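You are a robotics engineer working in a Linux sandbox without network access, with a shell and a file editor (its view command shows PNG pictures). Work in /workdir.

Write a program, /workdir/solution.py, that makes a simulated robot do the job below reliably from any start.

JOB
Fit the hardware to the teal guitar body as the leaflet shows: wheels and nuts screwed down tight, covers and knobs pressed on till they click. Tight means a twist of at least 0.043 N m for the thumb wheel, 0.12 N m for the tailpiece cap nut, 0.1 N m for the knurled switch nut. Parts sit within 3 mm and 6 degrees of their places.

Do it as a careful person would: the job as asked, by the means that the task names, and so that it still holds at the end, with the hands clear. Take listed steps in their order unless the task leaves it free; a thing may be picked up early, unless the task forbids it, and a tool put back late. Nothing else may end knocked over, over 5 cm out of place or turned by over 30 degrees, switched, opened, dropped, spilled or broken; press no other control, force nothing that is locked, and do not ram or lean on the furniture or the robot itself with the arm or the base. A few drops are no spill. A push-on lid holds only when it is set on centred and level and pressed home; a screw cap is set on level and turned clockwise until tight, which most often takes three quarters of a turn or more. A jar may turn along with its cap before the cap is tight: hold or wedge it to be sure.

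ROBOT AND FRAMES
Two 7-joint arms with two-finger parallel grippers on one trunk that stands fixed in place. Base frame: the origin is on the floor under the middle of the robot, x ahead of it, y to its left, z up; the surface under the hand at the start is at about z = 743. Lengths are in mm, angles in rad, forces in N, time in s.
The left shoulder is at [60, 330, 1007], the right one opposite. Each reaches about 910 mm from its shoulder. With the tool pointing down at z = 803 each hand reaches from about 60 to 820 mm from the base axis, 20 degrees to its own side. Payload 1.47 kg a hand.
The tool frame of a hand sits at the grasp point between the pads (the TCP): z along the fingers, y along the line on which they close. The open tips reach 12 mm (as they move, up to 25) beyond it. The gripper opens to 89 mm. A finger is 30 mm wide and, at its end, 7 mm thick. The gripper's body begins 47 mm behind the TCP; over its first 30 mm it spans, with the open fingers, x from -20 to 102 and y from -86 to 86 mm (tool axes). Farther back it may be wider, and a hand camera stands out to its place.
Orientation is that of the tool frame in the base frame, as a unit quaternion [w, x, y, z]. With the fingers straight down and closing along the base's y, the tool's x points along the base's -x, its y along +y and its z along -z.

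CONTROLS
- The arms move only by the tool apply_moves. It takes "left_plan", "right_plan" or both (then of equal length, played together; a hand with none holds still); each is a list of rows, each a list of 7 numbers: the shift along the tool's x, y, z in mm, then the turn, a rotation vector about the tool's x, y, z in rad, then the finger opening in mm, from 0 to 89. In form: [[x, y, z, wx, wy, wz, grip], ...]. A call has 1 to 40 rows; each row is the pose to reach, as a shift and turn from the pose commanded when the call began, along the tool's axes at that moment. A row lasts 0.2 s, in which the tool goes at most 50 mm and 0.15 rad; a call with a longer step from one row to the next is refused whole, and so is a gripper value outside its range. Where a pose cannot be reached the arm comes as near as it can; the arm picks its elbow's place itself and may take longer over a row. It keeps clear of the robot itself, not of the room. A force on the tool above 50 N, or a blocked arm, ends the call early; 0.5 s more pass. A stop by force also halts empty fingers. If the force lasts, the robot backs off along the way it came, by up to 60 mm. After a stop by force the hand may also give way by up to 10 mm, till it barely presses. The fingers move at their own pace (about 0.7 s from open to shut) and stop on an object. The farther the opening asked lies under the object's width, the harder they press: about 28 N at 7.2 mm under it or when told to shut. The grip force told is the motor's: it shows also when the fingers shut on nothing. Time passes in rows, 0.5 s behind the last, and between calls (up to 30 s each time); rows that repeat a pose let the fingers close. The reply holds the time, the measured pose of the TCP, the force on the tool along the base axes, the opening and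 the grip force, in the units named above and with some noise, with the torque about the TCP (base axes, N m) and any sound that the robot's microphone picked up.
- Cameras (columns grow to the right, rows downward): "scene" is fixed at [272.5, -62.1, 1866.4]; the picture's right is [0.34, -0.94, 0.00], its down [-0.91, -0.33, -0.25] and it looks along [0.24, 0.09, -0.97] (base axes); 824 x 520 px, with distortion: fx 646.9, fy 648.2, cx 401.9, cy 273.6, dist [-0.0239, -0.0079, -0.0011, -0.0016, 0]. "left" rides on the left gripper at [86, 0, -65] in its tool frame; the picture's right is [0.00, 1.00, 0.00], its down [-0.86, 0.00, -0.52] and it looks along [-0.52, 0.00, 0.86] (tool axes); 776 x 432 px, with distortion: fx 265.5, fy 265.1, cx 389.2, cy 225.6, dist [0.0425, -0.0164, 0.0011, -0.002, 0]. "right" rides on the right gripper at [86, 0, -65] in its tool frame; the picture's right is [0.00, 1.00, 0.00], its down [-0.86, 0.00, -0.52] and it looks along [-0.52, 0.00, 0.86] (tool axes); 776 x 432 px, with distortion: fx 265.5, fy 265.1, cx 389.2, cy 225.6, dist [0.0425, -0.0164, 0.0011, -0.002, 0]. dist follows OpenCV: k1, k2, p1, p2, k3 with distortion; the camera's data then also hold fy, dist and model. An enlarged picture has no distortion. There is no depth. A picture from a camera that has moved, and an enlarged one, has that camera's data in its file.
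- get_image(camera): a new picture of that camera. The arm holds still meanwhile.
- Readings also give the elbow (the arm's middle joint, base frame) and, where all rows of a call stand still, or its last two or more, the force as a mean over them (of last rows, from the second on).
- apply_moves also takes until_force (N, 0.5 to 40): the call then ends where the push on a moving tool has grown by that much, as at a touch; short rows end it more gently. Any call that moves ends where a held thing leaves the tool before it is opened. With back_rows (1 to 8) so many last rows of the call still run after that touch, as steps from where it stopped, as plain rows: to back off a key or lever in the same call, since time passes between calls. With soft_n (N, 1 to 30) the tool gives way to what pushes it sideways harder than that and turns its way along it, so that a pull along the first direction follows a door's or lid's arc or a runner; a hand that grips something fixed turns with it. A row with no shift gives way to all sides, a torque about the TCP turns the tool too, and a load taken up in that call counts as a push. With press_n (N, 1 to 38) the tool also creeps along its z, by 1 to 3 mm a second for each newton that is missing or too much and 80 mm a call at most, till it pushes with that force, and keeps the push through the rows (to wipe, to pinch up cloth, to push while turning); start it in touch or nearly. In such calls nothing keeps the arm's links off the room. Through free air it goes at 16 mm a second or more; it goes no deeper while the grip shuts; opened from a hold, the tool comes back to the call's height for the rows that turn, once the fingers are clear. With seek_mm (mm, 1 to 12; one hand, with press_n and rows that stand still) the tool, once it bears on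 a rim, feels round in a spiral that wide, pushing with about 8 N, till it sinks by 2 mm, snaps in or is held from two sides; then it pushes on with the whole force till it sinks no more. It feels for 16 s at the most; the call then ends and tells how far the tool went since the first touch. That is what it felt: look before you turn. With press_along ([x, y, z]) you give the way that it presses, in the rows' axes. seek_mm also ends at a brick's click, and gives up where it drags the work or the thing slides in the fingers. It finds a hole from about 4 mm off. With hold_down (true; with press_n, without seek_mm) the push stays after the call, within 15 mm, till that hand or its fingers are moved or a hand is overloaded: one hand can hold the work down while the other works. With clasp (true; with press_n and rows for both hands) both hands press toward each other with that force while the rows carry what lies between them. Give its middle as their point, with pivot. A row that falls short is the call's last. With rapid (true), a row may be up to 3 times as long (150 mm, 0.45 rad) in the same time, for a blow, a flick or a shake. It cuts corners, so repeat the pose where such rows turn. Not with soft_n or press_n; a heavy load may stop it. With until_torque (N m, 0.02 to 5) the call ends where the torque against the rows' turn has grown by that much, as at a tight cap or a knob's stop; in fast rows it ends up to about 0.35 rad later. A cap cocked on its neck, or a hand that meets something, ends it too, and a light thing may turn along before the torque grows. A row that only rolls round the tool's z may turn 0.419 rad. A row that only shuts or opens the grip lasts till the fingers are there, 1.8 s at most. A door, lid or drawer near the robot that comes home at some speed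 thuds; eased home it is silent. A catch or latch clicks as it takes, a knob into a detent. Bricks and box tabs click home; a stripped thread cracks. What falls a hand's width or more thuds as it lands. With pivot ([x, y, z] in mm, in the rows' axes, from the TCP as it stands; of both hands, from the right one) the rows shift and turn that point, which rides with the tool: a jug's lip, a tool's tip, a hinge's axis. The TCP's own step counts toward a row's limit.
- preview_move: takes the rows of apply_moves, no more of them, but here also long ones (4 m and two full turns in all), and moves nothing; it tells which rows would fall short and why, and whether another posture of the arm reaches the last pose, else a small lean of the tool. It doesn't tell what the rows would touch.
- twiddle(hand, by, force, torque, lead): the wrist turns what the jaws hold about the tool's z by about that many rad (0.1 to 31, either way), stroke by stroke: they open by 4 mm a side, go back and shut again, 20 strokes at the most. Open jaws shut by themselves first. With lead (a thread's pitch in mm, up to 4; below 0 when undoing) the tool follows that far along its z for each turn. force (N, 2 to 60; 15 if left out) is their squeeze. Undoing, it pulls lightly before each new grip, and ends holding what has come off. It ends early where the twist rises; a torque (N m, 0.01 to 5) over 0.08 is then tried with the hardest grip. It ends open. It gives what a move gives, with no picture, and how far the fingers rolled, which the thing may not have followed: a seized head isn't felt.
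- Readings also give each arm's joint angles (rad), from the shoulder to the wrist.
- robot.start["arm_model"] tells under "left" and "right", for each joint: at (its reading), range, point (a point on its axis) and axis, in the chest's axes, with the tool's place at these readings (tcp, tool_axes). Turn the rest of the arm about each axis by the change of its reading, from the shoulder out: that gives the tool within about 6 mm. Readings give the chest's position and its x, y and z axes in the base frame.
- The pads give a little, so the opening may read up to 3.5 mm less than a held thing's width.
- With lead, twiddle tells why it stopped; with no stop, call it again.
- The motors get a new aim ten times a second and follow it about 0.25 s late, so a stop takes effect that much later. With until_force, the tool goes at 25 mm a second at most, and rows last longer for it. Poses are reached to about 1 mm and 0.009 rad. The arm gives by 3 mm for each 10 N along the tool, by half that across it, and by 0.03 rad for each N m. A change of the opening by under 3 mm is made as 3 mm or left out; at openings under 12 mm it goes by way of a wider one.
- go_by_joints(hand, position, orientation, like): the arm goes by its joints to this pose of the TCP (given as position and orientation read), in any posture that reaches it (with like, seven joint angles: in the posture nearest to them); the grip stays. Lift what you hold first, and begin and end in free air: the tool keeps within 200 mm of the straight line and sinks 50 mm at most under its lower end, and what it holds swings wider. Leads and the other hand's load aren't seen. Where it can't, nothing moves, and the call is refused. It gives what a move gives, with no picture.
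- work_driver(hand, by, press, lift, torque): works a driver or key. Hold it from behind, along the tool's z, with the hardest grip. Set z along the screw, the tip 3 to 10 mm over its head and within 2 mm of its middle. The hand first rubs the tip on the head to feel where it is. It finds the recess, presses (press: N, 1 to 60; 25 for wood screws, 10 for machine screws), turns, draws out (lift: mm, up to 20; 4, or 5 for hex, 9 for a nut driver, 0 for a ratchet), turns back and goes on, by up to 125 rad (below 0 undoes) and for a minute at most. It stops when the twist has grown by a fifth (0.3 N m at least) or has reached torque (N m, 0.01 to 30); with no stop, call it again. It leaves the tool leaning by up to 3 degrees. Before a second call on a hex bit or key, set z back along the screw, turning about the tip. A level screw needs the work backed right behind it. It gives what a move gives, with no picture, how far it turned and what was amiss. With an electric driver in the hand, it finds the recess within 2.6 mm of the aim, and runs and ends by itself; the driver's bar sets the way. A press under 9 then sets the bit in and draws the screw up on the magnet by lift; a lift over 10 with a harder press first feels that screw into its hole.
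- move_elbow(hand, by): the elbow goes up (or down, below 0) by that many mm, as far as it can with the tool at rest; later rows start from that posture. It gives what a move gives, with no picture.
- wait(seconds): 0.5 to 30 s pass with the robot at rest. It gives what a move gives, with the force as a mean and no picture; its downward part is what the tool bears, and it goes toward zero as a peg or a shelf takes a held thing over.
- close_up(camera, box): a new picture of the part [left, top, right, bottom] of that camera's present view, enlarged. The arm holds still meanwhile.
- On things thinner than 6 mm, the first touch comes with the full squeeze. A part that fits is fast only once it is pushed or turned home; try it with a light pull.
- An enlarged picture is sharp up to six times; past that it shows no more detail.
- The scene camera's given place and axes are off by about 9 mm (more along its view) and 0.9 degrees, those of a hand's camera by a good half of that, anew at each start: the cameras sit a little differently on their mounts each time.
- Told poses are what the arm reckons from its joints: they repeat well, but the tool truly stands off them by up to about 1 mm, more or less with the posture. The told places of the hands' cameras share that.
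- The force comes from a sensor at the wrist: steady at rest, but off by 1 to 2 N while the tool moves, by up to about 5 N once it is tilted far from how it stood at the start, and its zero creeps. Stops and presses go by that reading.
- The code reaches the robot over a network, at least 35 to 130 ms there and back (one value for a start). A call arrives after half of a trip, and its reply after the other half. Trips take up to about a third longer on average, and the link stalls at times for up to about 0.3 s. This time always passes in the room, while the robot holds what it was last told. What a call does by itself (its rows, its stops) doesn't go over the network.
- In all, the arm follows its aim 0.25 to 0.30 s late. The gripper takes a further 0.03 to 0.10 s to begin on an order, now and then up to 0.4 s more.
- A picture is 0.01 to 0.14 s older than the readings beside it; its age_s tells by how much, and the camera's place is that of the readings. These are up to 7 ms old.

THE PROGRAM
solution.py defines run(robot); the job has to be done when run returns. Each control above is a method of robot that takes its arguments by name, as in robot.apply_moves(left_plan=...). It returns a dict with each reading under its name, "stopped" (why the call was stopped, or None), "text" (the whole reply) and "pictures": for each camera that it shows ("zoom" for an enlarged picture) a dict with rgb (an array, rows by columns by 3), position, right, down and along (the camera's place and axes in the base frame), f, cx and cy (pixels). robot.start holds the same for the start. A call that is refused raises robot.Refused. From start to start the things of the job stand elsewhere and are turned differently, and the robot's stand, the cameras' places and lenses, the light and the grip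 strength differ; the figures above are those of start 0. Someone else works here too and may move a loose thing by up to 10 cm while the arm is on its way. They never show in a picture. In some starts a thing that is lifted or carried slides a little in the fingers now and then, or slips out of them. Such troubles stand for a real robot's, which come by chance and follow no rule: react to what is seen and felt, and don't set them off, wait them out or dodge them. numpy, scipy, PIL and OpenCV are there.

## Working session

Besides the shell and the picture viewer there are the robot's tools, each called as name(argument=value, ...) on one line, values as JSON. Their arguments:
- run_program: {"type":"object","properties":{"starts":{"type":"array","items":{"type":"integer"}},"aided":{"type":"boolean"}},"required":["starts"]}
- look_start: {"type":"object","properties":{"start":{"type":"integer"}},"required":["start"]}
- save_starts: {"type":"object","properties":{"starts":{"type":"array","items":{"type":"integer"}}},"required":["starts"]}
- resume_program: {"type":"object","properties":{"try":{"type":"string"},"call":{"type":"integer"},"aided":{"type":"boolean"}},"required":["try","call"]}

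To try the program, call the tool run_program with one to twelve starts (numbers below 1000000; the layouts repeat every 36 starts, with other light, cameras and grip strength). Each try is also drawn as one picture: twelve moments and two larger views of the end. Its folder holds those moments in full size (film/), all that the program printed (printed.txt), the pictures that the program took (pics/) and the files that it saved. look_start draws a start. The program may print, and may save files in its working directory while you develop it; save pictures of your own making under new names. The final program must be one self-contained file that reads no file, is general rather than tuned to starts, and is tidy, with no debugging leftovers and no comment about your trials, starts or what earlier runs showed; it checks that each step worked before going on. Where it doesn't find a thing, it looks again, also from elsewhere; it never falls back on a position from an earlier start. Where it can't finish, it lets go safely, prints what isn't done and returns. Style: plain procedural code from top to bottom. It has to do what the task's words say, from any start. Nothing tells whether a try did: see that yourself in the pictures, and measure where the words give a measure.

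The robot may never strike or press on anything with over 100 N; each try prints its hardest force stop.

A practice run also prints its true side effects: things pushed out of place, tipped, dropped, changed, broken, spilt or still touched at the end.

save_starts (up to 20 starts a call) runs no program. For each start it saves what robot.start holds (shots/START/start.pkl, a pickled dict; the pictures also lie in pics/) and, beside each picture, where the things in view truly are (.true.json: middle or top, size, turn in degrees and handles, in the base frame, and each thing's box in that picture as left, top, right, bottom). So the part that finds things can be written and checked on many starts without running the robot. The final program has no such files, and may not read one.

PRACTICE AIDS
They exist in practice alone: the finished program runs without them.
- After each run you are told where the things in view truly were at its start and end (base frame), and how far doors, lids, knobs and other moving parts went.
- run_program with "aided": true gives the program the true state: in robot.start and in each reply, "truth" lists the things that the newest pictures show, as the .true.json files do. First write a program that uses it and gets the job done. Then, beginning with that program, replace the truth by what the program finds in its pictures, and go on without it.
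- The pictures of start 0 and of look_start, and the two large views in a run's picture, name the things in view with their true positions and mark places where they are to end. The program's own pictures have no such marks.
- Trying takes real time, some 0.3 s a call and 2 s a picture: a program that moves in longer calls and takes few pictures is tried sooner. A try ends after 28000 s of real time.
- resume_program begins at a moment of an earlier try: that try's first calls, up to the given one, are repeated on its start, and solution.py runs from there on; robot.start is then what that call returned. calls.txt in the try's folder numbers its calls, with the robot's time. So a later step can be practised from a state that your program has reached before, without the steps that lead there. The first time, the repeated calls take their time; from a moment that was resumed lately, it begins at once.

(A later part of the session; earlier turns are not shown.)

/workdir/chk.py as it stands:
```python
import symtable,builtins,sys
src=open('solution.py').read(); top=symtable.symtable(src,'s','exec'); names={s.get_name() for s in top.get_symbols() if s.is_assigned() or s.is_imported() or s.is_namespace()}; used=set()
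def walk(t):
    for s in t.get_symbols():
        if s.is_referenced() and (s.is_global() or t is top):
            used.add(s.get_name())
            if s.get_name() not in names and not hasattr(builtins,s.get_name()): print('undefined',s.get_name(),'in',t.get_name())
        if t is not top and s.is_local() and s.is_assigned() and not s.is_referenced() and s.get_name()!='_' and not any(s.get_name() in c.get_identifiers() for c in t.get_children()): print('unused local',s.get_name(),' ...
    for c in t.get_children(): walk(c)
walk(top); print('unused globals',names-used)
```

```bash
cd /workdir; for s in 38 46 50 55; do echo == $s; ./rs 035_start$s 200 | head -50; done; cat e24.py
```

```text
== 38
DROP switch nut mislabelled
   > approach switch nut on its head right cost 15 pitch 0.95 opening 31.1 [458.0, 199.7, 753.31] [0.0, 0.0, 0.0]
   > see_again switch nut on its head change 0.80 clear 0.84 [458.6, 200.0, 753.61] [0.0, -0.0, -0.0]
   > see_again switch nut on its head change 0.59 clear 0.84 [458.3, 199.9, 753.99] [0.0, -0.0, -0.0]
   > examine switch nut 0.84 [441.  50. 786.] => [('switch nut on its side', 1.0, '[441.6, 49.5, 785.03] [0.0, -0.0, 0.543]')] TRUTH [('knurled switch nut', [441.0, 50.0, 794.0], 90, -58.0)]
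   > approach switch nut on its side right cost 113 pitch 0.3 opening 33.1 [441.6, 49.5, 785.03] [0.0, 0.0, -2.599]
   > see_again switch nut on its side change 0.75 clear 1.01 [441.5, 49.2, 785.61] [-0.0, -0.0, -2.577]
   > see_again switch nut on its side change 0.34 clear 1.01 [441.7, 49.5, 785.59] [-0.0, -0.0, -2.579]
   > examine switch nut 1.01 [441.  49. 786.] => [('switch nut', 1.0, '[446.9, 52.6, 785.4] [0.0, -0.0, -0.0]')] TRUTH [('knurled switch nut', [446.0, 53.0, 788.0], 180, -37.0)]
   > approach switch nut right cost 2 pitch 0 opening 33.1 [446.9, 52.6, 785.4] [0.0, -0.0, -0.0]
   > see_again switch nut change 0.54 clear 1.03 [446.6, 52.7, 785.75] [-0.0, 0.0, -0.0]
   > see_again switch nut change 0.26 clear 1.03 [446.6, 52.5, 785.91] [-0.0, 0.0, -0.0]
PRINT the switch nut is not on its seat
   > examine switch nut on its side 0.55 [ 621. -566.  740.] => [] TRUTH []
   > examine switch nut on its side 0.53 [ 624. -579.  740.] => [] TRUTH []
   > examine switch nut on its side 0.53 [ 538. -174.  743.] => [] TRUTH []
   > examine switch nut on its side 0.55 [ 462. -254.  786.] => [] TRUTH []
   > examine switch nut on its side 0.64 [ 465. -325.  786.] => [] TRUTH []
   > examine switch nut on its side 0.61 [ 590. -512.  740.] => [] TRUTH []
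   > examine cap nut 0.56 [460. 187. 748.] => [] TRUTH []
   > examine switch nut on its side 0.52 [ 474. -137.  776.] => [] TRUTH []
   > examine switch nut 0.68 [ 522. -215.  786.] => [('switch nut', 0.7, '[522.0, -214.9, 785.77] [-0.0, -0.0, -0.0]')] TRUTH [('knurled switch nut', [522.0, -214.0, 788.0], 180, -94.0)]
   > approach switch nut right cost 128 pitch 0 opening 27.1 [522.0, -214.9, 785.77] [-0.0, -0.0, -0.0]
   > see_again switch nut change 0.25 clear 0.80 [522.0, -214.9, 785.73] [-0.0, 0.0, -0.0]
   > see_again switch nut change 0.24 clear 0.81 [522.1, -215.0, 785.72] [-0.0, 0.0, -0.0]
PRINT the switch nut does not go on
RESULT switch nut FAIL time 651 s calls 170 609 mislabelled
== 46
DROP switch nut mislabelled
   > approach switch nut on its head right cost 12 pitch 0.95 opening 33.1 [519.7, 238.8, 752.76] [0.0, 0.0, -0.0]
   > see_again switch nut on its head change 0.90 clear 0.86 [519.1, 238.3, 752.97] [-0.0, -0.0, 0.0]
   > see_again switch nut on its head change 0.50 clear 0.86 [519.3, 238.3, 753.34] [-0.0, -0.0, 0.0]
   > examine switch nut 0.86 [535. 102. 785.] => [('switch nut on its side', 1.0, '[536.7, 100.8, 784.58] [0.0, 0.0, -0.506]')] TRUTH [('knurled switch nut', [537.0, 101.0, 794.0], 90, -120.0)]
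   > approach switch nut on its side right cost 39 pitch 0.95 opening 33.1 [536.7, 100.8, 784.58] [0.0, -0.0, 2.636]
   > see_again switch nut on its side change 1.55 clear 1.06 [535.6, 101.9, 784.6] [-0.0, 0.0, 2.625]
   > see_again switch nut on its side change 1.16 clear 1.06 [534.7, 101.7, 785.09] [0.0, -0.0, 2.615]
   > examine switch nut 1.06 [534. 102. 785.] => [('switch nut', 1.0, '[535.2, 101.1, 785.3] [-0.0, 0.0, -0.0]')] TRUTH [('knurled switch nut', [535.0, 101.0, 788.0], 180, -143.0)]
   > approach switch nut right cost 0 pitch 0 opening 33.1 [535.2, 101.1, 785.3] [-0.0, 0.0, -0.0]
   > see_again switch nut change 1.13 clear 1.05 [534.4, 101.8, 785.2] [-0.0, 0.0, 0.0]
   > see_again switch nut change 0.21 clear 1.05 [534.2, 101.7, 785.29] [-0.0, 0.0, 0.0]
PRINT the switch nut is not on its seat
   > examine switch nut on its side 0.58 [ 278. -106.  740.] => [] TRUTH []
   > examine switch nut on its side 0.62 [ 731. -607.  740.] => [] TRUTH []
   > examine switch nut on its side 0.56 [ 751. -599.  740.] => [] TRUTH []
   > examine switch nut on its side 0.52 [ 463. -256.  743.] => [] TRUTH []
   > examine switch nut on its side 0.55 [ 628. -468.  740.] => [] TRUTH []
   > examine switch nut 0.72 [ 573. -165.  785.] => [('switch nut', 0.7, '[570.9, -163.5, 785.23] [0.0, 0.0, 0.0]')] TRUTH [('knurled switch nut', [572.0, -164.0, 788.0], 180, 150.0)]
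   > approach switch nut right cost 122 pitch 0 opening 27.1 [570.9, -163.5, 785.23] [0.0, 0.0, 0.0]
   > see_again switch nut change 0.62 clear 0.81 [571.3, -163.4, 785.29] [-0.0, 0.0, -0.0]
   > see_again switch nut change 0.34 clear 0.81 [571.5, -163.1, 785.26] [-0.0, 0.0, 0.0]
PRINT the switch nut is not on its seat
   > examine switch nut on its side 0.55 [ 278. -106.  740.] => [] TRUTH []
RESULT switch nut FAIL time 653 s calls 179 698 mislabelled
== 50
DROP switch nut mislabelled
   > approach switch nut on its head right cost 15 pitch 0.95 opening 31.1 [506.9, 248.7, 752.26] [0.0, 0.0, 0.0]
PRINT the switch nut on its head is not where it was
   > examine switch nut 0.88 [505. 250. 753.] => [('switch nut', 1.0, '[505.6, 250.0, 753.11] [0.0, -0.0, -0.0]')] TRUTH [('knurled switch nut', [506.0, 250.0, 756.0], 0, -93.0)]
   > approach switch nut right cost 25 pitch 0.15 opening 33.1 [505.6, 250.0, 753.11] [0.0, -0.0, -0.0]
   > see_again switch nut change 1.40 clear 1.01 [506.5, 249.5, 752.44] [-0.0, 0.0, -0.0]
   > see_again switch nut change 0.34 clear 1.01 [506.5, 249.7, 752.58] [-0.0, 0.0, 0.0]
RESULT switch nut ok 110 s calls 156 231 mislabelled
   > approach thumb wheel right cost 60 pitch -0.45 opening 32.6 [378.6, 214.0, 739.28] [0.0, -0.0, -0.0]
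   > see_again thumb wheel change 1.54 clear 0.94 [378.0, 215.3, 739.52] [0.0, 0.0, 0.0]
PRINT drop: the thumb wheel is not where it was
DROP thumb wheel [('thumb wheel', [695.0, 89.0, 739.0])]
   > examine thumb wheel 0.87 [322. 272. 740.] => [('thumb wheel', 1.0, '[322.5, 272.0, 740.43] [0.0, -0.0, 0.0]')] TRUTH [('thumb wheel', [322.0, 272.0, 743.0], 0, 64.0)]
   > approach thumb wheel right cost 1 pitch 0 opening 32.6 [322.5, 272.0, 740.43] [0.0, -0.0, 0.0]
   > see_again thumb wheel change 1.14 clear 1.07 [323.0, 272.2, 739.45] [-0.0, 0.0, 0.0]
   > see_again thumb wheel change 0.35 clear 1.07 [323.0, 272.4, 739.76] [-0.0, 0.0, -0.0]
RESULT thumb wheel ok 85 s calls 235 307 [('thumb wheel', [695.0, 89.0, 739.0])]
== 55
DROP switch nut mislabelled
   > approach switch nut on its head right cost 13 pitch 0.95 opening 33.1 [571.2, 186.5, 753.27] [0.0, 0.0, -0.0]
   > see_again switch nut on its head change 0.56 clear 0.91 [570.8, 186.6, 753.45] [0.0, -0.0, 0.0]
   > see_again switch nut on its head change 0.49 clear 0.91 [570.9, 186.9, 753.69] [0.0, -0.0, 0.0]
   > examine switch nut 0.91 [540.  50. 786.] => [('switch nut on its side', 1.1, '[541.3, 49.8, 785.33] [0.0, -0.0, -0.546]')] TRUTH [('knurled switch nut', [541.0, 50.0, 794.0], 90, -121.0)]
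   > approach switch nut on its side right cost 39 pitch 0.95 opening 33.1 [541.3, 49.8, 785.33] [-0.0, -0.0, 2.595]
   > see_again switch nut on its side change 0.76 clear 1.12 [540.8, 50.3, 785.63] [0.0, -0.0, 2.599]
   > see_again switch nut on its side change 0.07 clear 1.12 [540.7, 50.3, 785.62] [0.0, -0.0, 2.598]
   > examine switch nut 1.12 [540.  50. 786.] => [('switch nut', 1.1, '[540.0, 50.1, 786.0] [-0.0, -0.0, -0.0]')] TRUTH [('knurled switch nut', [540.0, 50.0, 788.0], 180, -97.0)]
   > approach switch nut right cost 1 pitch 0 opening 33.1 [540.0, 50.1, 786.0] [-0.0, -0.0, -0.0]
   > see_again switch nut change 0.31 clear 1.13 [539.9, 50.0, 785.75] [-0.0, 0.0, 0.0]
   > see_again switch nut change 0.18 clear 1.13 [539.9, 50.1, 785.73] [-0.0, -0.0, -0.0]
PRINT the switch nut is not on its seat
   > examine switch nut on its side 0.66 [ 749. -579.  740.] => [] TRUTH []
   > examine switch nut on its side 0.56 [ 730. -588.  740.] => [] TRUTH []
   > examine switch nut on its side 0.59 [ 561. -253.  786.] => [] TRUTH []
   > examine switch nut on its side 0.56 [ 498. -249.  743.] => [] TRUTH []
   > examine switch nut 0.53 [592. -35. 803.] => [] TRUTH []
   > examine switch nut on its side 0.56 [ 326. -101.  740.] => [] TRUTH []
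   > examine switch nut on its side 0.54 [ 699. -524.  740.] => [] TRUTH []
   > examine switch nut 0.72 [ 621. -215.  785.] => [('switch nut', 0.9, '[621.7, -213.8, 785.96] [-0.0, 0.0, 0.0]')] TRUTH [('knurled switch nut', [622.0, -214.0, 788.0], 180, -162.0)]
   > approach switch nut right cost 127 pitch 0 opening 27.1 [621.7, -213.8, 785.96] [-0.0, 0.0, 0.0]
   > see_again switch nut change 0.39 clear 0.93 [621.7, -214.0, 785.75] [-0.0, 0.0, 0.0]
   > see_again switch nut change 0.27 clear 0.93 [621.9, -213.8, 785.8] [0.0, 0.0, -0.0]
PRINT the switch nut does not go on
   > examine switch nut 0.93 [639.  -5. 786.] => [('switch nut', 0.8, '[646.0, -4.9, 785.91] [-0.0, 0.0, -0.0]')] TRUTH [('knurled switch nut', [646.0, -5.0, 788.0], 180, -174.0)]
   > approach switch nut on its head right cost 20 pitch 0.95 opening 33.1 [646.0, -4.9, 785.91] [-0.0, 0.0, -0.0]
   > see_again switch nut on its head change 0.27 clear 0.83 [646.1, -5.1, 785.77] [0.0, -0.0, -0.0]
   > see_again switch nut on its head change 0.16 clear 0.83 [646.2, -5.2, 785.85] [0.0, 0.0, -0.0]
PRINT the fingers shut to 10.8 mm, which is not the switch nut on its head
   > approach switch nut on its head right cost 19 pitch 0.95 opening 33.1 [646.2, -5.2, 785.85] [0.0, 0.0, -0.0]
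   > see_again switch nut on its head change 9.46 clear 0.83 [653.5, 0.7, 785.82] [-0.0, -0.0, 0.0]
   > approach switch nut on its head right cost 21 pitch 0.95 opening 33.1 [653.5, 0.7, 785.82] [-0.0, -0.0, 0.0]
RESULT switch nut FAIL time 652 s calls 170 622 mislabelled

import random as _rd, copy as _cp
_R=_rd.Random(0)
def _near(p,r=45): return [(t['name'],t['centre'],t['tilt'],t['yaw']) for t in (_TR[0] or []) if norm(np.array(t['centre'][:2])-p[:2])<r]
_trace('examine',lambda r,p:f'{p.kind} {p.clearness:.2f} {p.pose[:3,3].round()} => '+str([(q.kind,round(float(q.clearness),2),fmt(q.pose)) for q in S.loose if apart(q.pose,p.pose)<25])+' TRUTH '+str(_near(p.pose[:3,3],30)))
_sq=sequel_cost; FORCE=[False]
def sequel_cost(hand,kind,step,turn,pitch,heights):
    if FORCE[0]: return 300*(0.6+pitch) if pitch<0 else None
    return _sq(hand,kind,step,turn,pitch,heights)
def truth_of(kind,hand):
    known=[q.pose[:2,3] for q in S.loose]+[pose_of(q)[:2,3] for q in S.fitted]
    call('get_image',camera='scene'); tr=list(_TR[0]); call('get_image',camera=hand); tr+=_TR[0]
    c=[t for t in tr if kind in t['name'] and all(norm(np.array(t['centre'][:2])-k)>6 for k in known)]
    return min(c,key=lambda t:norm(np.array(t['centre'][:2])-S.lost_at)) if c else None
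def drop(step):
    part=find(step.kind); FORCE[0]=True
    try: hand=take(part,step)
    finally: FORCE[0]=False
    heights,points,goals=widened(obstacle_map(),10),carried_points(hand,S.opening[hand]),[]
    for _ in range(80):
        p=(_R.uniform(420,680),_R.uniform(-100,330))
        T=pointing_down((*p,0),_R.uniform(-3.14,3.14),_R.uniform(.8,1.1)); T=shifted(T,(_R.uniform(5,45)-headroom(heights,T,points))*UP)
        if strain(hand,T,30) is not None and T[2,3]<890: goals.append(T)
    travel(hand,goals[:12]); check_hold(hand); let_go(hand); pause(hand,8); rise(hand,60,20)
    return truth_of(step.kind,hand)
def screw(hand,step,T): return True
class Timeout(Exception): pass
_call2=call; CAP=[1e9]
def call(control,**a):
    if S.readings['time']>CAP[0]: CAP[0]=1e9; raise Timeout()
    return _call2(control,**a)
def _where():
    f=_sys._getframe(3); out=[]
    while f and len(out)<4:
        if f.f_code.co_name not in('run','_run','_w','fit_part','resume','go','play','move','<module>','_run_code','_run_module_as_main'): out.append(f.f_code.co_name)
        f=f.f_back
    return '<'.join(out)
def told(t):
    c=np.array(t['centre'][:2]); S.missing=NAME[0]
    return examine(new_part(NAME[0],level((*c,ground_map()[tuple(cells(c))])),1))
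NAME=[None]
def go(robot):
    begin(robot)
    try: get_bearings()
    except Stuck as why: print('STUCK',why); return
    _R.seed(int(S.loose[0].pose[0,3]*10))
    for k in _R.choice(ORDERS):
        step=_cp.copy(STEPS[k]); step.home={'cap nut':15.1,'thumb wheel':3.3,'switch nut':7.7}.get(step.kind,step.home); t=None; NAME[0]=step.kind
        if step.kind=='thumb wheel':   # tip it over on purpose, by the program's own means
            _r=globals()['top_of']; _u=globals()['is_upright']; keep={n:PARTS[n].rest for n in PARTS}
            try:
                part=find(step.kind); FORCE[0]=True
                try: hand=take(part,step)
                finally: FORCE[0]=False
                S.held[hand].kind='thumb wheel on its head'; lay_aside(hand)
                for _ in range(3):
                    q=[q for q in loose(step.kind) if q.pose[2,3]>S.body[2,3]-5]
                    if not q or not on_side(q[0].kind): break
                    P=PARTS['thumb wheel on its side']; P.rest=keep['thumb wheel on its side']@OVERTURNED
                    lay_aside(take(q[0],step)); P.rest=keep['thumb wheel on its side']
            except Setback as why: note('PRINT drop:',why); draw_back()
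            for n in PARTS: PARTS[n].rest=keep[n]
            what=str([(q.kind,q.pose[:3,3].round().tolist()) for q in loose(step.kind)])
        elif step.kind=='switch nut':
            find(step.kind).kind='switch nut on its head'; what='mislabelled'
        else:
            for _ in range(3):
                try: t=drop(step); break
                except Setback as why:
                    note('PRINT drop:',why); draw_back()
                    if holder(): let_go(holder())
            what=t and f"tilt {t['tilt']} at {t['centre']} body {np.round(apply(inv(S.body),t['centre']))}"
        note('DROP',step.kind,what); t0,n0=S.readings['time'],_N[0]; CAP[0]=t0+(650 if step.kind=='switch nut' else 350)
        try: fit_part(step); res='ok'
        except Stuck as why: res='FAIL '+str(why)
        except Timeout: res='FAIL time'
        CAP[0]=1e9; note('RESULT',step.kind,res,round(S.readings['time']-t0),'s calls',n0,_N[0],what); dump()
        if res!='ok': break
    clear_away()
def print(*a): note('PRINT',*a)
```

```bash
cd /workdir; ./mk log.py && python chk.py | grep undefined; cat p1.py
```

```text
undefined go in run
"""Fit the hardware to the teal guitar body, in the leaflet's order.

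Every thing is a small edge model. The hand cameras find it by matching that model, first in a
picture flattened onto the table, then in close-ups. Poses are 4 x 4 matrices; mm, rad, N.
"""
from itertools import cycle, product
from types import SimpleNamespace as Bag

import cv2
import numpy as np
from numpy.linalg import inv, norm, pinv
from scipy import fft
from scipy.optimize import least_squares, linprog
from scipy.spatial.transform import Rotation

UP = np.array([0.0, 0.0, 1.0])


# ---------------------------------------------------------------- geometry

def unit(v):
    return v / np.maximum(norm(v, axis=-1, keepdims=True), 1e-12)


def wrap(angle):
    return (angle + np.pi) % (2 * np.pi) - np.pi


def frame(place=(0, 0, 0), turn=(0, 0, 0)):
    T = np.eye(4)
    T[:3, :3] = cv2.Rodrigues(np.array(turn, float))[0]
    T[:3, 3] = place
    return T


def level(place, yaw=0.0):
    return frame(place, (0, 0, yaw))


def shifted(T, by):
    return frame(by) @ T


def apply(T, points):
    return np.asarray(points, float) @ T[:3, :3].T + T[:3, 3]


def turn_of(R):
    return Rotation.from_matrix(R[:3, :3]).as_rotvec()


def yaw_of(T):
    return np.arctan2(-T[0, 1], T[1, 1])


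def tilt_of(T):
    return np.arccos(min(1.0, abs(T[2, 2])))


def apart(A, B):
    """Distance between two poses, seen from above."""
    return norm(A[:2, 3] - B[:2, 3])


def circle(radius=1.0, corners=32):
    a = np.arange(corners) * 2 * np.pi / corners
    return radius * np.c_[np.cos(a), np.sin(a)]


def oblong(length, width, corner=0.0):
    out = []
    for k, (sx, sy) in enumerate([(1, 1), (-1, 1), (-1, -1), (1, -1)]):
        for a in (k + np.linspace(0, 1, 5 if corner else 1)) * np.pi / 2:
            out.append([sx * (length / 2 - corner) + corner * np.cos(a),
                        sy * (width / 2 - corner) + corner * np.sin(a)])
    return np.array(out)


# ---------------------------------------------------------------- edge models
# A shape has convex solids that hide things, and edge samples: point, direction, the normals of the two
# faces that meet there, whether it is a crease or shows only as a silhouette, and whether it is telling.
# Telling edges border a face that looks upward; those show best, also on bright metal.

def samples(a, b, face1, face2, crease, spacing):
    n = max(1, round(norm(b - a) / spacing))
    telling = max(face1[2], face2[2]) > 0.4
    return [[*(a + (b - a) * (i + 0.5) / n), *unit(b - a), *face1, *face2, crease, telling] for i in range(n)]


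def loft(outline, levels, at=(0, 0), rims=None, spacing=2.0):
    """An outline swept upward through (scale, z) levels; rims lists the levels with a clear edge."""
    rings = [np.c_[outline * scale + at, np.full(len(outline), z)] for scale, z in levels]
    n = len(outline)
    edges, solids, faces = [], [], [np.tile(-UP, (n, 1))]
    for low, high in zip(rings, rings[1:]):
        side = unit(np.cross(np.roll(low, -1, 0) - low, high - low))
        faces.append(side)
        solids.append(np.r_[np.c_[side, (side * low).sum(1)], [[0, 0, 1, high[0, 2]], [0, 0, -1, -low[0, 2]]]])
        for i in range(n):
            edges += samples(low[i], high[i], side[i - 1], side[i], False, spacing)
    faces.append(np.tile(UP, (n, 1)))
    for k in range(len(rings)) if rims is None else rims:
        for i in range(n):
            edges += samples(rings[k][i], rings[k][(i + 1) % n], faces[k][i], faces[k + 1][i], True, spacing)
    return Bag(edges=np.array(edges), solids=solids)


def turned(levels, at=(0, 0), rims=None):
    return loft(circle(corners=32 if levels[0][0] > 5 else 16), levels, at, rims)


def block(length, width, bottom, top, at=(0, 0), corner=0.0, rims=None, spacing=2.0):
    return loft(oblong(length, width, corner), [(1, bottom), (1, top)], at, rims, spacing)


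def mark(outline, z, at=(0, 0), spacing=2.0):
    """A line drawn on a level face, or the mouth of a hole in it."""
    ring = np.c_[outline + at, np.full(len(outline), z)]
    edges = [e for a, b in zip(ring, np.roll(ring, -1, 0)) for e in samples(a, b, UP, UP, True, spacing)]
    return Bag(edges=np.array(edges), solids=[])


def hole(radius, z, at=(0, 0)):
    return mark(circle(radius, 32 if radius > 5 else 16), z, at)


def joined(*shapes):
    return Bag(edges=np.concatenate([s.edges for s in shapes]), solids=[p for s in shapes for p in s.solids])


def carried(shape, T):
    edges = shape.edges.copy()
    edges[:, :12] = (edges[:, :12].reshape(-1, 4, 3) @ T[:3, :3].T).reshape(-1, 12)
    edges[:, :3] += T[:3, 3]
    normals = [s[:, :3] @ T[:3, :3].T for s in shape.solids]
    return Bag(edges=edges, solids=[np.c_[n, s[:, 3] + n @ T[:3, 3]] for n, s in zip(normals, shape.solids)])


def hump(length, width, bottom, top):
    """Half of an oval bar that lies along x."""
    a = np.linspace(0, np.pi, 9)
    section = np.c_[-bottom - (top - bottom) * np.sin(a), width / 2 * np.cos(a)]
    shape = carried(loft(section, [(1, -length / 2), (1, length / 2)]), frame(turn=(0, np.pi / 2, 0)))
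    shape.edges[:, 13] = shape.edges[:, [8, 11]].max(1) > 0.4
    return shape


# ---------------------------------------------------------------- the things of the job
# A part's origin is the middle of its underside, with x along its length.

STRINGS = np.arange(6) - 2.5
KNOB = joined(turned([(12.5, 0), (12.45, 12.4), (10.2, 14.1)], rims=(0, 1)), hole(7.05, 14.1))
PARTS = {
    "thumb wheel": Bag(
        length=19, width=19, height=7, face=7,
        shape=joined(turned([(9.3, 3), (9.3, 7)]), hole(2.2, 7))),
    "saddle bridge": Bag(
        length=88, width=13, height=12, face=8.5,
        shape=joined(block(87.9, 12.8, 0, 8.4), hole(2.67, 8.4, (-37, 0)), hole(2.67, 8.4, (37, 0)),
                     *[loft(oblong(8.9, 6), [(1, 8.4), ((1, 0.15), 12)], (10.35 * k, 0)) for k in STRINGS])),
    "tailpiece": Bag(
        length=102, width=18, height=12, face=4.8,
        shape=joined(block(101.9, 17.9, 0, 4.8), hole(4.75, 4.8, (-41, 0)), hole(4.75, 4.8, (41, 0)), hump(60, 18.4, 4.8, 11.6))),
    "cap nut": Bag(
        length=17, width=17, height=15, face=13,
        shape=turned([(8.4, 0), (8.5, 13)])),
    "switch ring": Bag(
        length=33, width=33, height=1.7, face=1.7,
        shape=joined(turned([(16.55, 0), (16.55, 1.7)], rims=(1,)), hole(6.38, 1.7))),
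    "switch nut": Bag(
        length=19.5, width=19.5, height=6.1, face=6.1,
        shape=joined(turned([(9.55, 0), (9.55, 6.1)], rims=(1,)), hole(6.3, 6.1))),
    "pickup": Bag(
        length=85, width=35, height=23, face=21.5,
        shape=joined(Bag(edges=np.zeros((0, 14)), solids=block(84, 34, 0, 8).solids),
                     block(80.1, 29, 19.7, 20.7, rims=(1,)), *[hole(2.35, 23, (10 * k, 0)) for k in STRINGS])),
    "cover": Bag(
        length=86, width=35.2, height=14, face=14,
        shape=joined(block(86, 35.2, 0, 14, corner=5), *[hole(2.44, 14, (10 * k, 0)) for k in STRINGS])),
    "gold knob": Bag(length=25, width=25, height=14.1, face=13.3, shape=KNOB),
    "black knob": Bag(length=25, width=25, height=14.1, face=13.3, shape=KNOB),
}

KINDS = list(PARTS)

# The body's origin is the middle of the bridge cavity's mouth, with y toward the tail.
BODY_HEIGHT = 45.4
OUTLINE = np.array([
    (0, 231), (-45, 229), (-89, 220), (-120, 201), (-140, 178), (-153, 150), (-160, 112), (-157, 80),
    (-145, 52), (-127, 25), (-108, -3), (-100, -30), (-104, -58), (-118, -92), (-126, -125), (-120, -148),
    (-104, -161), (-88, -158), (-75, -139), (-60, -129), (-45, -133), (-39, -150), (-37, -172), (-28, -185),
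    (0, -188), (28, -185), (37, -172), (41, -153), (52, -147), (68, -152), (77, -172), (84, -193),
    (98, -197), (115, -191), (126, -170), (130, -143), (125, -112), (106, -63), (103, -40), (115, -7),
    (130, 15), (146, 42), (156, 68), (160, 100), (158, 126), (150, 158), (131, 188), (100, 208), (67, 222)], float)
POSTS = [(-37, 53), (37, 53)]
STUDS = [(-41, 105), (41, 105)]
POTS = [(-72, 186), (-107, 148), (-118, 99), (-105, 50)]
CAVITIES = [(0, 0), (0, -90)]
CAVITY, CAVITY_DEPTH = (85.9, 35.6), 10
SWITCH = (82, -94)
CLEARINGS = [(45, 172), (100, 115), (0, 170), (95, 40)]  # bare stretches of the top, where a part can be laid aside
FITTINGS = {
    **{at: turned([(2, 0), (2, 6.7), (1.7, 6.9), (1.7, 17.8), (0.7, 19)], at, (0, 2, 3, 4)) for at in POSTS},
    **{at: joined(turned([(7.2, 0), (7.2, 1.6), (6.4, 2.3)], at, (1,)),
                  turned([(4, 2.3), (4, 13.2), (3, 16)], at, (2,))) for at in STUDS},
    **{at: joined(loft(circle(corners=6), [(6.8, 0), (6.8, 1.25), (6.13, 2.3)], at, (1,)),
                  turned([(3, 2.3), (3, 10.3), (1.87, 11.6)], at, (1,))) for at in POTS},
    **{at: mark(oblong(*CAVITY), 0, at) for at in CAVITIES},
    SWITCH: joined(turned([(6, 0), (6, 6.8), (4.5, 8.5)], SWITCH, (1, 2)),
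                   turned([(2, 8.5), (2, 14), (3.5, 24), (3.5, 28.4), (1.5, 30)], SWITCH, (3,))),
}
NECK_POCKET = mark(oblong(54, 45), 0, (0, -153.5))

# Grips: the width between the pads, and how low and how high above the underside the finger tips may be.
GRIPS = {
    "thumb wheel": Bag(width=18.6, low=1.2, high=4.4),
    "saddle bridge": Bag(width=12.8, low=1.5, high=5),
    "tailpiece": Bag(width=17.9, low=1, high=2.8),
    "cap nut": Bag(width=16.9, low=4, high=8.5),
    "switch ring": Bag(width=33.1, low=-2.2, high=0.8),
    "switch nut": Bag(width=19.1, low=0.8, high=3.4),
    "pickup": Bag(width=29, low=14, high=16.5),
    "cover": Bag(width=35.2, low=4.5, high=9.5),
    "gold knob": Bag(width=25, low=4, high=8.5),
    "black knob": Bag(width=25, low=4, high=8.5),
}


# A small part that has fallen may lie on its side or on its head. Each such way to lie is a kind of its own.
OVERTURNED = frame(turn=(np.pi, 0, 0))
TUMBLERS = {  # their whole shape, and the radius of the hole in their underside
    "thumb wheel": (joined(PARTS["thumb wheel"].shape, turned([(4.5, 0), (4.5, 3)], rims=(0,))), 2.2),
    "cap nut": (turned([(8.5, 0), (8.5, 10), (8.5, 13)]), 4.4),
    "switch nut": (turned([(9.55, 0), (9.55, 6.1)]), 6.3),
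    "gold knob": (KNOB, 3.2),
    "black knob": (KNOB, 3.2),
}


def add_way_to_lie(kind, on):
    """On its side, a part has its top toward +x."""
    part, (shape, bore) = PARTS[kind], TUMBLERS[kind]
    if on == "head":
        length, height, face = part.width, part.height, part.height - 3 * (kind == "thumb wheel")
        rest = shifted(OVERTURNED, part.height * UP)
    else:
        length, height, face = part.height, part.width, part.width / 2
        rest = frame((-part.height / 2, 0, part.width / 2), (0, np.pi / 2, 0))
    shape = carried(joined(shape, carried(hole(bore, 0), OVERTURNED)), rest)
    shape.edges[:, 13] = shape.edges[:, [8, 11]].max(1) > 0.4 if on == "head" else shape.edges[:, 2] > 2
    PARTS[f"{kind} on its {on}"] = Bag(length=length, width=part.width, height=height, face=face, shape=shape,
                                       upright=kind, rest=rest)
    low, high = (face - 10, max(face - 5, face / 2)) if on == "head" else (face - 8, face - 2)
    GRIPS[f"{kind} on its {on}"] = Bag(width=GRIPS[kind].width, low=max(0.5, low), high=high)


for name in KINDS:
    PARTS[name].upright, PARTS[name].rest = name, np.eye(4)
for name, way in product(TUMBLERS, ("side", "head")):
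    add_way_to_lie(name, way)


def steps(kind, places, entry, taken, home, thread=None, clicks=False):
    """Heights of the part's underside: where it meets its seat, under which the seat has taken it, and at home."""
    return [Bag(kind=kind, at=at, entry=entry, taken=taken, home=home, thread=thread, clicks=clicks) for at in places]


# A thread's floor is the least height above the body at which the finger tips begin a turn.
STEPS = [
    *steps("thumb wheel", POSTS, 19, 6, 0.4, thread=Bag(lead=0.7, turns=5, torque=0.11, floor=2.3)),
    *steps("saddle bridge", [(0, 53)], 19, 10, 7.7),
    *steps("tailpiece", [(0, 105)], 16, 4.5, 2.5),
    *steps("cap nut", STUDS, 16, 16.8, 7.2, thread=Bag(lead=1.25, turns=7, torque=0.18, floor=16.6)),
    *steps("switch ring", [SWITCH], 30, 6.5, 0.2),
    *steps("switch nut", [SWITCH], 30, 9.5, 1.7, thread=Bag(lead=1, turns=6, torque=0.16, floor=3.6)),
    *steps("pickup", CAVITIES, 0, -7.5, -9.6),
    *steps("cover", CAVITIES, 13, 7, 0.3, clicks=True),
    *[step for kind, at in zip(("black knob", "gold knob") * 2, POTS) for step in steps(kind, [at], 11.6, 6, 2.3, clicks=True)],
]

MAT = Bag(length=343, width=469, height=3, shape=mark(oblong(343, 469), 3, spacing=8))
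BOARD = Bag(length=118, width=98, height=8, shape=mark(oblong(118, 98), 8, spacing=3))
PEGS = [(x, y) for x in (-42, -4.3, 4.3, 42) for y in (-26.3, 26.3)]
LEAFLET = Bag(width=423, height=301, lean=0.51)


# ---------------------------------------------------------------- the gripper

def tip_reach(opening):
    """How far the finger tips reach beyond the TCP; they swing on 55 mm links."""
    return np.sqrt(55 ** 2 - (opening / 2 - 8.935) ** 2) - 30.04


def gripper_boxes(opening):
    """Boxes (x0, x1, y0, y1, z0, z1) in the tool frame: both fingers first, then hand, camera and wrist."""
    y, tip = opening / 2, tip_reach(opening)
    finger = [(-12.5, 12.5, y, y + 7, tip - 43, tip), (-16, 16, y, y + 7, tip - 43, tip - 2.5),
              (-8, 8, y, y + 13, tip - 43, tip - 9), (-10, 10, y, y + 24, tip - 58, tip - 40),
              (-12, 12, y, y + 42, tip - 100, tip - 56)]
    mirrored = [(x0, x1, -y1, -y0, z0, z1) for x0, x1, y0, y1, z0, z1 in finger]
    return finger + mirrored + [(-26, 26, -48, 48, -120, -47), (-52, -26, -20, 20, -120, -63),
                                (26, 106, -18, 18, -100, -47), (-55, 55, -55, 55, -270, -120)]


def finger_solids(tool, opening):
    """The fingers, a little fat, as they hide things from their hand's camera."""
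    boxes = [block(x1 - x0 + 1, y1 - y0 + 0.6, z0, z1 + 0.5, ((x0 + x1) / 2, (y0 + y1) / 2), spacing=99)
             for x0, x1, y0, y1, z0, z1 in gripper_boxes(opening)[:10]]
    return carried(joined(*boxes), tool).solids
```

```bash
cd /workdir; cat p2.py p4.py
```

```text
# ---------------------------------------------------------------- pictures

def view_of(picture):
    """A picture made ready for matching."""
    rgb, f = picture["rgb"], picture["f"]
    if "dist" in picture:
        K = np.array([[f, 0, picture["cx"]], [0, picture["fy"], picture["cy"]], [0, 0, 1]])
        square = K.copy()
        square[1, 1] = f
        rgb = cv2.undistort(rgb, K, np.array(picture["dist"]), None, square)
    told = frame(picture["position"], turn_of(np.c_[picture["right"], picture["down"], picture["along"]]))
    tones = cv2.GaussianBlur(np.sqrt(rgb.astype(np.float32) + 8), (0, 0), 1.0 if f > 400 else 0.7)
    return Bag(rgb=rgb, tones=tones, told=told, camera=told, f=f, blockers=[],
               centre=np.array([picture["cx"], picture["cy"]]), size=np.array(rgb.shape[1::-1]))


def project(view, points):
    q = apply(inv(view.camera), points)
    return q[..., :2] / np.maximum(q[..., 2:], 1.0) * view.f + view.centre


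def in_picture(view, pixels, border=5):
    return ((pixels > border) & (pixels < view.size - border)).all(-1)


def sample(image, pixels):
    pixels = np.clip(pixels, -9999, 9999).astype(np.float32)
    return cv2.remap(image, pixels[..., 0], pixels[..., 1], cv2.INTER_LINEAR, borderMode=cv2.BORDER_REPLICATE)


def hidden(points, eye, solids):
    out = np.zeros(len(points), bool)
    for planes in solids:
        gap = planes[:, 3] - 0.05 - points @ planes[:, :3].T
        rate = (eye - points) @ planes[:, :3].T
        t = gap / np.where(abs(rate) < 1e-9, 1e-9, rate)
        out |= np.where(rate < 0, t, 0).max(1) < np.where(rate >= 0, t, 1).min(1).clip(max=1)
    return out


def unblocked(view):
    """Which pixels the fingers leave free."""
    u, v = np.meshgrid(*(np.arange(2, n, 4) for n in view.size))
    rays = np.stack([u - view.centre[0], v - view.centre[1], np.full(u.shape, view.f)], -1) * 200 / view.f
    blocked = hidden(apply(view.camera, rays.reshape(-1, 3)), view.camera[:3, 3], view.blockers).reshape(u.shape)
    return cv2.resize(cv2.dilate(blocked.astype(np.uint8), np.ones((5, 5))), tuple(view.size)) == 0


def facing_edges(view, shape, T):
    """The edge samples of a shape at T that it turns to the camera, in the shape's own frame."""
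    edges, eye = shape.edges, apply(inv(T), view.camera[:3, 3])
    ray = unit(eye - edges[:, :3])
    front1, front2 = (ray * edges[:, 6:9]).sum(1), (ray * edges[:, 9:12]).sum(1)
    edges = edges[np.where(edges[:, 12] > 0, np.maximum(front1, front2) > 0.15, front1 * front2 < 0)]
    return edges[~hidden(edges[:, :3], eye, shape.solids)]


def seen_edges(view, shape, T):
    """Those of the facing edges that lie in the picture and behind nothing."""
    edges = facing_edges(view, shape, T)
    edges = edges[in_picture(view, project(view, apply(T, edges[:, :3])))]
    return edges[~hidden(apply(T, edges[:, :3]), view.camera[:3, 3], view.blockers)]


def telling(edges):
    return edges[edges[:, 13] > 0]


def outline_in(view, edges, T):
    """Pixels and picture normals of edge samples."""
    pixels = project(view, apply(T, edges[:, :3]))
    along = unit(project(view, apply(T, edges[:, :3] + 0.1 * edges[:, 3:6])) - pixels)
    return pixels, along[:, ::-1] * [1, -1]


def nearest_edges(view, pixels, normals, reach):
    """For each pixel: how far along its normal the likeliest picture edge lies, and a weight for it."""
    steps = np.arange(-reach - 1, reach + 1.01, 0.5)
    line = pixels[:, None] + steps[None, :, None] * normals[:, None]
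    sideways = normals[:, None, ::-1] * [1, -1]
    profile = sum(sample(view.tones, line + k * sideways) for k in (-1.5, 0, 1.5)) / 3
    slope, steps = norm(profile[:, 2:] - profile[:, :-2], axis=2), steps[1:-1]
    middle = slope[:, 1:-1]
    peak = (middle >= slope[:, :-2]) & (middle > slope[:, 2:])
    k = np.argmax(peak * np.sqrt(middle) * np.exp(-0.7 * (steps[1:-1] / reach) ** 2), 1) + 1
    i = np.arange(len(pixels))
    a, b, c = slope[i, k - 1], slope[i, k], slope[i, k + 1]
    offset = steps[k] + np.clip(0.25 * (a - c) / np.minimum(a - 2 * b + c, -1e-6), -0.5, 0.5)
    return offset, np.clip((b * peak[i, k - 1] - 0.1) / 0.25, 0, 1)


def edge_field(tones, blur):
    """Edge direction as a doubled angle (so dark-to-light equals light-to-dark), of length 1 where clear."""
    gx, gy = cv2.Scharr(tones, -1, 1, 0, scale=1 / 32), cv2.Scharr(tones, -1, 0, 1, scale=1 / 32)
    xx, yy, xy = (cv2.GaussianBlur((a * b).sum(2), (0, 0), blur) for a, b in ((gx, gx), (gy, gy), (gx, gy)))
    return ((xx - yy + 2j * xy) / (xx + yy + 0.05 / blur)).astype(np.complex64)


# ---------------------------------------------------------------- matching

def flattened(view, z, box, cell):
    """The picture laid onto the plane at z (rows along x, columns along y), and where it is valid."""
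    x, y = np.meshgrid(np.arange(box[0], box[1], cell), np.arange(box[2], box[3], cell), indexing="ij")
    points = np.stack([x, y, np.full(x.shape, z)], -1)
    pixels = project(view, points)
    coarse = points[::4, ::4]
    blocked = hidden(coarse.reshape(-1, 3), view.camera[:3, 3], view.blockers).reshape(coarse.shape[:2])
    blocked = cv2.resize(cv2.dilate(blocked.astype(np.uint8), np.ones((3, 3))), x.shape[::-1])
    return Bag(view=view, z=z, origin=points[0, 0, :2], cell=cell, pixels=pixels,
               valid=in_picture(view, pixels, 3) & (blocked == 0))


def spectrum_of(flat):
    if not hasattr(flat, "spectrum"):
        field = edge_field(sample(flat.view.tones, flat.pixels), 0.8) * flat.valid
        flat.spectrum = fft.fft2(field, [fft.next_fast_len(n + 40) for n in field.shape])
    return flat.spectrum


def cast(view, shape, T, face):
    """The telling edges that a shape at T turns to the camera, cast from there onto the level of face."""
    edges, eye = telling(facing_edges(view, shape, T)), apply(inv(T), view.camera[:3, 3])
    a, b = (eye + (p - eye) * (eye[2] - face) / (eye[2] - p[:, 2:]) for p in (edges[:, :3], edges[:, :3] + edges[:, 3:6]))
    return np.c_[a, unit(b - a)]


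def candidates(flat, shape, face, yaws, count, least, around=None):
    """Poses at which the shape's telling edges, lying face above the plane, match best.

    A shape without a flat top is matched as it would look if it lay around that place.
    """
    spectrum, eye = spectrum_of(flat), flat.view.camera[:3, 3]
    grow = (eye[2] - flat.z) / (eye[2] - flat.z - face)
    edges = telling(shape.edges[(shape.edges[:, 12] > 0) & (abs(shape.edges[:, 2] - face) < 2)])
    rows, columns = flat.valid.shape
    best, best_yaw = np.zeros((rows, columns), np.float32), np.zeros((rows, columns))
    for yaw in yaws:
        if around is not None:
            edges = cast(flat.view, shape, level((*around, flat.z), yaw), face)
        spin = np.exp(1j * yaw)
        at = (edges[:, 0] + 1j * edges[:, 1]) * spin * grow / flat.cell
        kernel = np.zeros(spectrum.shape, np.complex64)
        np.add.at(kernel, (np.rint(at.real).astype(int) % kernel.shape[0], np.rint(at.imag).astype(int) % kernel.shape[1]),
                  np.conj((edges[:, 3] + 1j * edges[:, 4]) * spin) ** 2 / len(edges))
        score = fft.ifft2(spectrum * np.conj(fft.fft2(kernel))).real[:rows, :columns]
        best_yaw[score > best] = yaw
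        best = np.maximum(best, score)
    window = 2 * round(6 / flat.cell) + 1
    peaks = np.argwhere((best > least) & (best == cv2.dilate(best, np.ones((window, window)))))
    found = []
    for i, j in sorted(peaks, key=lambda p: -best[p[0], p[1]])[:count]:
        place = eye[:2] + (flat.origin + flat.cell * np.array([i, j]) - eye[:2]) / grow
        found.append((float(best[i, j]), level((*place, flat.z), best_yaw[i, j])))
    return found


def best_of(view, shape, poses, blur):
    """The pose, of many alike, at which the shape's telling edges match the picture best."""
    middle = poses[len(poses) // 2]
    edges = telling(seen_edges(view, shape, middle))
    if len(edges) < 8:
        return middle
    edges = edges[::1 + len(edges) // 150]
    normals = outline_in(view, edges, middle)[1]
    field = edge_field(view.tones, blur)
    pixels = project(view, edges[:, :3] @ poses[:, :3, :3].transpose(0, 2, 1) + poses[:, None, :3, 3])
    inside = in_picture(view, pixels)
    pixels = np.where(inside[..., None], pixels, 0).round().astype(int)
    match = (field[pixels[..., 1], pixels[..., 0]] * (normals[:, 0] - 1j * normals[:, 1]) ** 2).real
    return poses[np.argmax((match * inside).sum(1))]


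def equations(view, edges, T, reach):
    """Picture misfit of the edges, its weights, and its derivatives by T's and the camera's own small motions."""
    pixels, normals = outline_in(view, edges, T)
    offset, weight = nearest_edges(view, pixels, normals, reach)
    to_camera = inv(view.camera) @ T
    q = apply(to_camera, edges[:, :3])
    by_point = np.c_[normals, -(normals * q[:, :2]).sum(1) / q[:, 2]] * view.f / q[:, 2:]
    by_shift = by_point @ to_camera[:3, :3]
    return offset, weight, np.c_[by_shift, np.cross(edges[:, :3], by_shift), -by_point, -np.cross(q, by_point)]


def fit(views, shape, T, slack, reaches, expected=None, mount_slack=None):
    """Settle T on the edges of the views, searching them within each of reaches (mm) in turn.

    slack (mm and rad, in the shape's axes) tells how far T may well lie from expected. With mount_slack the
    camera's mount is settled too, and the views' cameras are corrected.
    """
    expected = T if expected is None else expected
    stiffness = 1 / np.r_[slack, [1e-6] * 6 if mount_slack is None else mount_slack] ** 2
    for k, reach in enumerate(reaches):
        if k % 3 == 0:
            shown = [seen_edges(view, shape, T) for view in views]
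        rows, spreads = [], []
        for view, edges in zip(views, shown):
            if len(edges):
                pixels = max(2.5, reach * view.f / np.median(apply(inv(view.camera) @ T, edges[:, :3])[:, 2]))
                rows.append(equations(view, edges, T, pixels))
                spreads.append(np.full(len(edges), max(0.7, pixels / 5)))
        if not rows:
            break
        offset, weight, slopes = (np.concatenate(column) for column in zip(*rows))
        spread = np.concatenate(spreads)
        strays = [inv(expected) @ T, inv(views[0].told) @ views[0].camera]
        stray = np.concatenate([np.r_[S[:3, 3], turn_of(S)] for S in strays])
        if mount_slack is None:
            stray[6:] = 0
        step = np.zeros(12)
        for width in (4, 3, 2, 1.5, 1, 1, 1):
            w = weight / (1 + ((offset - slopes @ step) / (spread * width)) ** 2) / 2.5 ** 2
            step = np.linalg.solve(slopes.T @ (slopes * w[:, None]) + np.diag(stiffness),
                                   slopes.T @ (w * offset) - stiffness * stray)
        T = T @ frame(step[:3], step[3:6])
        if mount_slack is not None:
            for view in views:
                view.camera = view.camera @ frame(step[6:9], step[9:])
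    return T


def agreement(view, shape, T, within=0.25):
    """The share of the shape's telling edges in view that lie within so many mm of picture edges, and their number.

    Edges that run lengthwise and crosswise count alike, so that a mere line does not pass for a bar.
    """
    edges = telling(seen_edges(view, shape, T))
    if len(edges) < 8:
        return 0.0, 0
    pixels, normals = outline_in(view, edges, T)
    tolerance = max(1.0, within * view.f / norm(view.camera[:3, 3] - T[:3, 3]))
    offset, weight = nearest_edges(view, pixels, normals, 1.5 * tolerance + 1)
    met, lengthwise = weight * (abs(offset) < tolerance), abs(edges[:, 3]) > abs(edges[:, 4])
    shares = [(met[group].sum() + 3 * met.mean()) / (group.sum() + 3) for group in (lengthwise, ~lengthwise)]
    return float(np.sqrt(shares[0] * shares[1])), len(edges)


def colour_at(view, T, points):
    pixels = project(view, apply(T, points))
    return np.median(sample(view.rgb, pixels[None])[0], axis=0).astype(float)


# ---------------------------------------------------------------- finding the body and the surroundings

BODY_PLAN = joined(*[FITTINGS[at] for at in CAVITIES], NECK_POCKET, mark(OUTLINE, 0, spacing=8))
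TABLE_BOX = (150, 900, -520, 620)


def body_shape():
    """The body with all that is fitted to it so far."""
    return joined(NECK_POCKET, *FITTINGS.values(), *[carried(PARTS[p.kind].shape, p.on_body) for p in S.fitted])


def body_in(view):
    """The body's pose in a wide picture, or None."""
    z = 786 if S.body is None else S.body[2, 3]
    shape = body_shape()
    for _, T in candidates(flattened(view, z, TABLE_BOX, 2.5), BODY_PLAN, 0, np.arange(-np.pi, np.pi, 0.03), 2, 0.3):
        T = fit([view], shape, T, (10, 10, 10, 0.01, 0.01, 0.05), (6, 5, 4, 3, 2, 1.5))
        share, count = agreement(view, shape, T)
        if share > 0.5 and count > 150:
            return T
    return None


def find_body(hand):
    """Look for the body from above the table, from one place after another."""
    for x, y in ((560, -60), (520, 120), (560, -220), (650, 0), (430, 0)):
        travel(hand, any_heading(hand, (x, y, 1030)))
        T = body_in(look(hand))
        if T is not None:
            return T
    raise Setback("the guitar body is not to be seen")


def body_near(view, shape):
    """The body's pose in a picture from a camera whose mount is not yet known, or None."""
    found = []
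    for z in (0, -7, 7, -14, 14):
        nearby = np.array([shifted(S.body, (x, y, z)) for x in np.arange(-24, 25, 1.5) for y in np.arange(-24, 25, 1.5)])
        T = fit([view], shape, best_of(view, shape, nearby, 4), (10, 10, 10, 0.02, 0.02, 0.03), (4, 4, 3, 3, 2, 1.5, 1))
        found.append((agreement(view, shape, T)[0], T))
        if found[-1][0] > 0.78:
            break
    share, T = max(found, key=lambda one: one[0])
    return T if share > 0.6 else None


def calibrate(hand):
    """Find how the camera truly sits on the hand: turn the wrist above the body, then touch its top once."""
    use(hand)
    spot = apply(S.body, (0, 70, 115))
    shape, views = body_shape(), []
    ahead = bearing(hand, frame(spot)) - np.pi
    for place, turn in ((apply(S.body, (0, -40, 115)), 0), (spot, 0), (spot, -2.1), (spot, 2.1)):
        travel(hand, [pointing_down(place, ahead + turn * share) for share in (1, 0.8, 0.6)], opening=89)
        view = look(hand, apply(S.tool[hand], [(30, -165, 115), (30, 165, 115)]))
        T = body_near(view, shape)
        if T is None:
            raise Setback("the body's edges are not where they were")
        view.from_body = inv(T) @ view.camera
        views.append(view)

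    def misfit(x):
        body, mount = S.body @ frame(x[:3], x[3:6]), frame(x[6:9], x[9:])
        gaps = [inv(body @ view.from_body) @ view.told @ mount for view in views]
        return np.concatenate([np.r_[G[:3, 3], 150 * turn_of(G)] for G in gaps] + [x[6:] / MOUNT_SLACK * 0.1])

    x = least_squares(misfit, np.zeros(12), x_scale=[1, 1, 1, 0.01, 0.01, 0.01] * 2).x
    for view in views:
        view.camera = view.told @ frame(x[6:9], x[9:])
    body = fit(views, shape, S.body @ frame(x[:3], x[3:6]), (10, 10, 10, 0.02, 0.02, 0.03), (1.5, 1, 0.8),
               mount_slack=MOUNT_SLACK)
    if np.mean([agreement(view, shape, body)[0] for view in views]) < 0.66:
        raise Setback("the pictures of the body do not agree")
    above = pointing_down(apply(body, (0, 70, 25 + 22)), ahead)
    S.opening[hand] = 19
    move(hand, pointing_down(spot, ahead), step=20)
    move(hand, above, step=20, rest=1)
    if not lower(hand, 44, force=2, step=1):
        raise Setback("the fingers did not feel the body's top")
    pause(hand)
    touch = apply(S.tool[hand], (0, 0, tip_reach(width(hand))))
    move(hand, above, step=10)
    higher = apply(inv(body), touch)[2] * UP
    S.mount[hand] = inv(views[0].tool) @ shifted(views[0].camera, higher)
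    S.body = S.body_by[hand] = shifted(body, higher)


def find_leaflet(view):
    """The white leaflet leans back behind the body. Tells how clearly its foot and sides show, and its pose."""
    up, half = np.array([np.sin(LEAFLET.lean), 0, np.cos(LEAFLET.lean)]), LEAFLET.width / 2
    foot = [((0, y, 0) + 4 * up, (-7, y, 0)) for y in np.linspace(8 - half, half - 8, 24)]
    sides = [((0, side * (half - 5), 0) + h * up, (0, side * (half + 5), 0) + h * up)
             for side in (-1, 1) for h in np.linspace(8, 200, 12)]
    pairs = np.array(foot + sides)
    red = np.where(unblocked(view), np.log(cv2.blur(view.rgb[..., 0], (2, 2)) + np.float32(30)), np.nan)
    places = np.array([(S.body[0, 3] + x, S.body[1, 3] + y, table_z())
                       for x in np.arange(150, 391, 4) for y in np.arange(-150, 151, 5)])
    found = []
    for yaw in np.arange(-0.3, 0.31, 0.02):
        pixels = project(view, places[:, None, None] + apply(level((0, 0, 0), yaw), pairs))
        inside, outside = (np.where(in_picture(view, pixels[:, :, k]), sample(red, pixels[:, :, k]), np.nan) for k in (0, 1))
        paper = inside > np.nanpercentile(red, 85)
        score = np.nansum(np.where(paper, np.minimum(inside - outside, 0.3), 0 * inside - 0.15), axis=1) / 0.3 / len(pairs)
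        found.append((score.max(), level(places[score.argmax()], yaw)))
    return max(found, key=lambda one: one[0])


def find_wall(view):
    """The wall stands along the table's left edge. Tells its y, or None."""
    x, y = S.body[:2, 3]
    flat = flattened(view, table_z(), (x, x + 350, y + 400, y + 850), 3)
    rgb = sample(view.rgb, flat.pixels) + 10.0
    blueness = np.ma.median(np.ma.array(np.log(rgb[..., 2] / rgb[..., 0]), mask=~flat.valid), axis=0)
    drop = (blueness[:-6] - blueness[6:]).filled(0)
    if drop.max() < 0.15:
        return None
    return flat.origin[1] + flat.cell * (np.median(np.flatnonzero(drop > 0.6 * drop.max())) + 3)


def find_mat(view):
    """The mat lies under the body. Tells how clearly it shows, and its pose."""
    T = level(apply(S.body, (0, 20, -BODY_HEIGHT)), yaw_of(S.body))
    nearby = np.array([shifted(T, (x, y, 0)) for x in np.arange(-110, 111, 4) for y in np.arange(-110, 111, 4)])
    T = fit([view], MAT.shape, best_of(view, MAT.shape, nearby, 2), (10, 10, 0.3, 0.001, 0.001, 0.1), (6, 4, 3, 2))
    share, count = agreement(view, MAT.shape, T)
    return share * min(1, count / 170), T


def find_board(view):
    """The peg board is a patch of wood's colour, with other colours all round it. Tells how clearly it shows, and its pose."""
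    flat = flattened(view, table_z() + BOARD.height, TABLE_BOX, 3)
    red, _, blue = sample(view.rgb, flat.pixels).transpose(2, 0, 1) + 10.0
    wood = np.where(flat.valid, red > np.maximum(1.36 * blue, np.median(view.rgb[..., 0])), 0.4).astype(np.float32)
    x, y = np.mgrid[-32:33, -32:33] * flat.cell
    found = []
    for yaw in np.arange(0, np.pi, 0.05):
        spun = (x + 1j * y) * np.exp(-1j * yaw)
        beyond = np.maximum(abs(spun.real) - BOARD.length / 2, abs(spun.imag) - BOARD.width / 2)
        inside, around = (beyond < 0) & (beyond > -25), (beyond > 0) & (beyond < 12)
        score = cv2.filter2D(wood, -1, inside / inside.sum() - around / around.sum())
        place = flat.origin + flat.cell * np.array(np.unravel_index(score.argmax(), score.shape))
        found.append((score.max(), level((*place, table_z()), yaw)))
    score, T = max(found, key=lambda one: one[0])
    T = fit([view], BOARD.shape, T, (3, 3, 0.3, 0.001, 0.001, 0.05), (3, 2, 1.5))
    return agreement(view, BOARD.shape, T)[0] * (score > 0.65), T


def note_surroundings(view):
    """Whatever of mat, peg board, leaflet and wall a wide picture shows well, or better than it was seen before."""
    for name, finder in (("mat", find_mat), ("board", find_board), ("leaflet", find_leaflet)):
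        clearness, T = finder(view)
        if clearness > min(S.clearest.get(name, 0.4), 0.95):
            S.clearest[name] = clearness
            setattr(S, name, T)
    if not S.wall_seen and (wall := find_wall(view)) is not None:
        S.wall, S.wall_seen = wall, True
```

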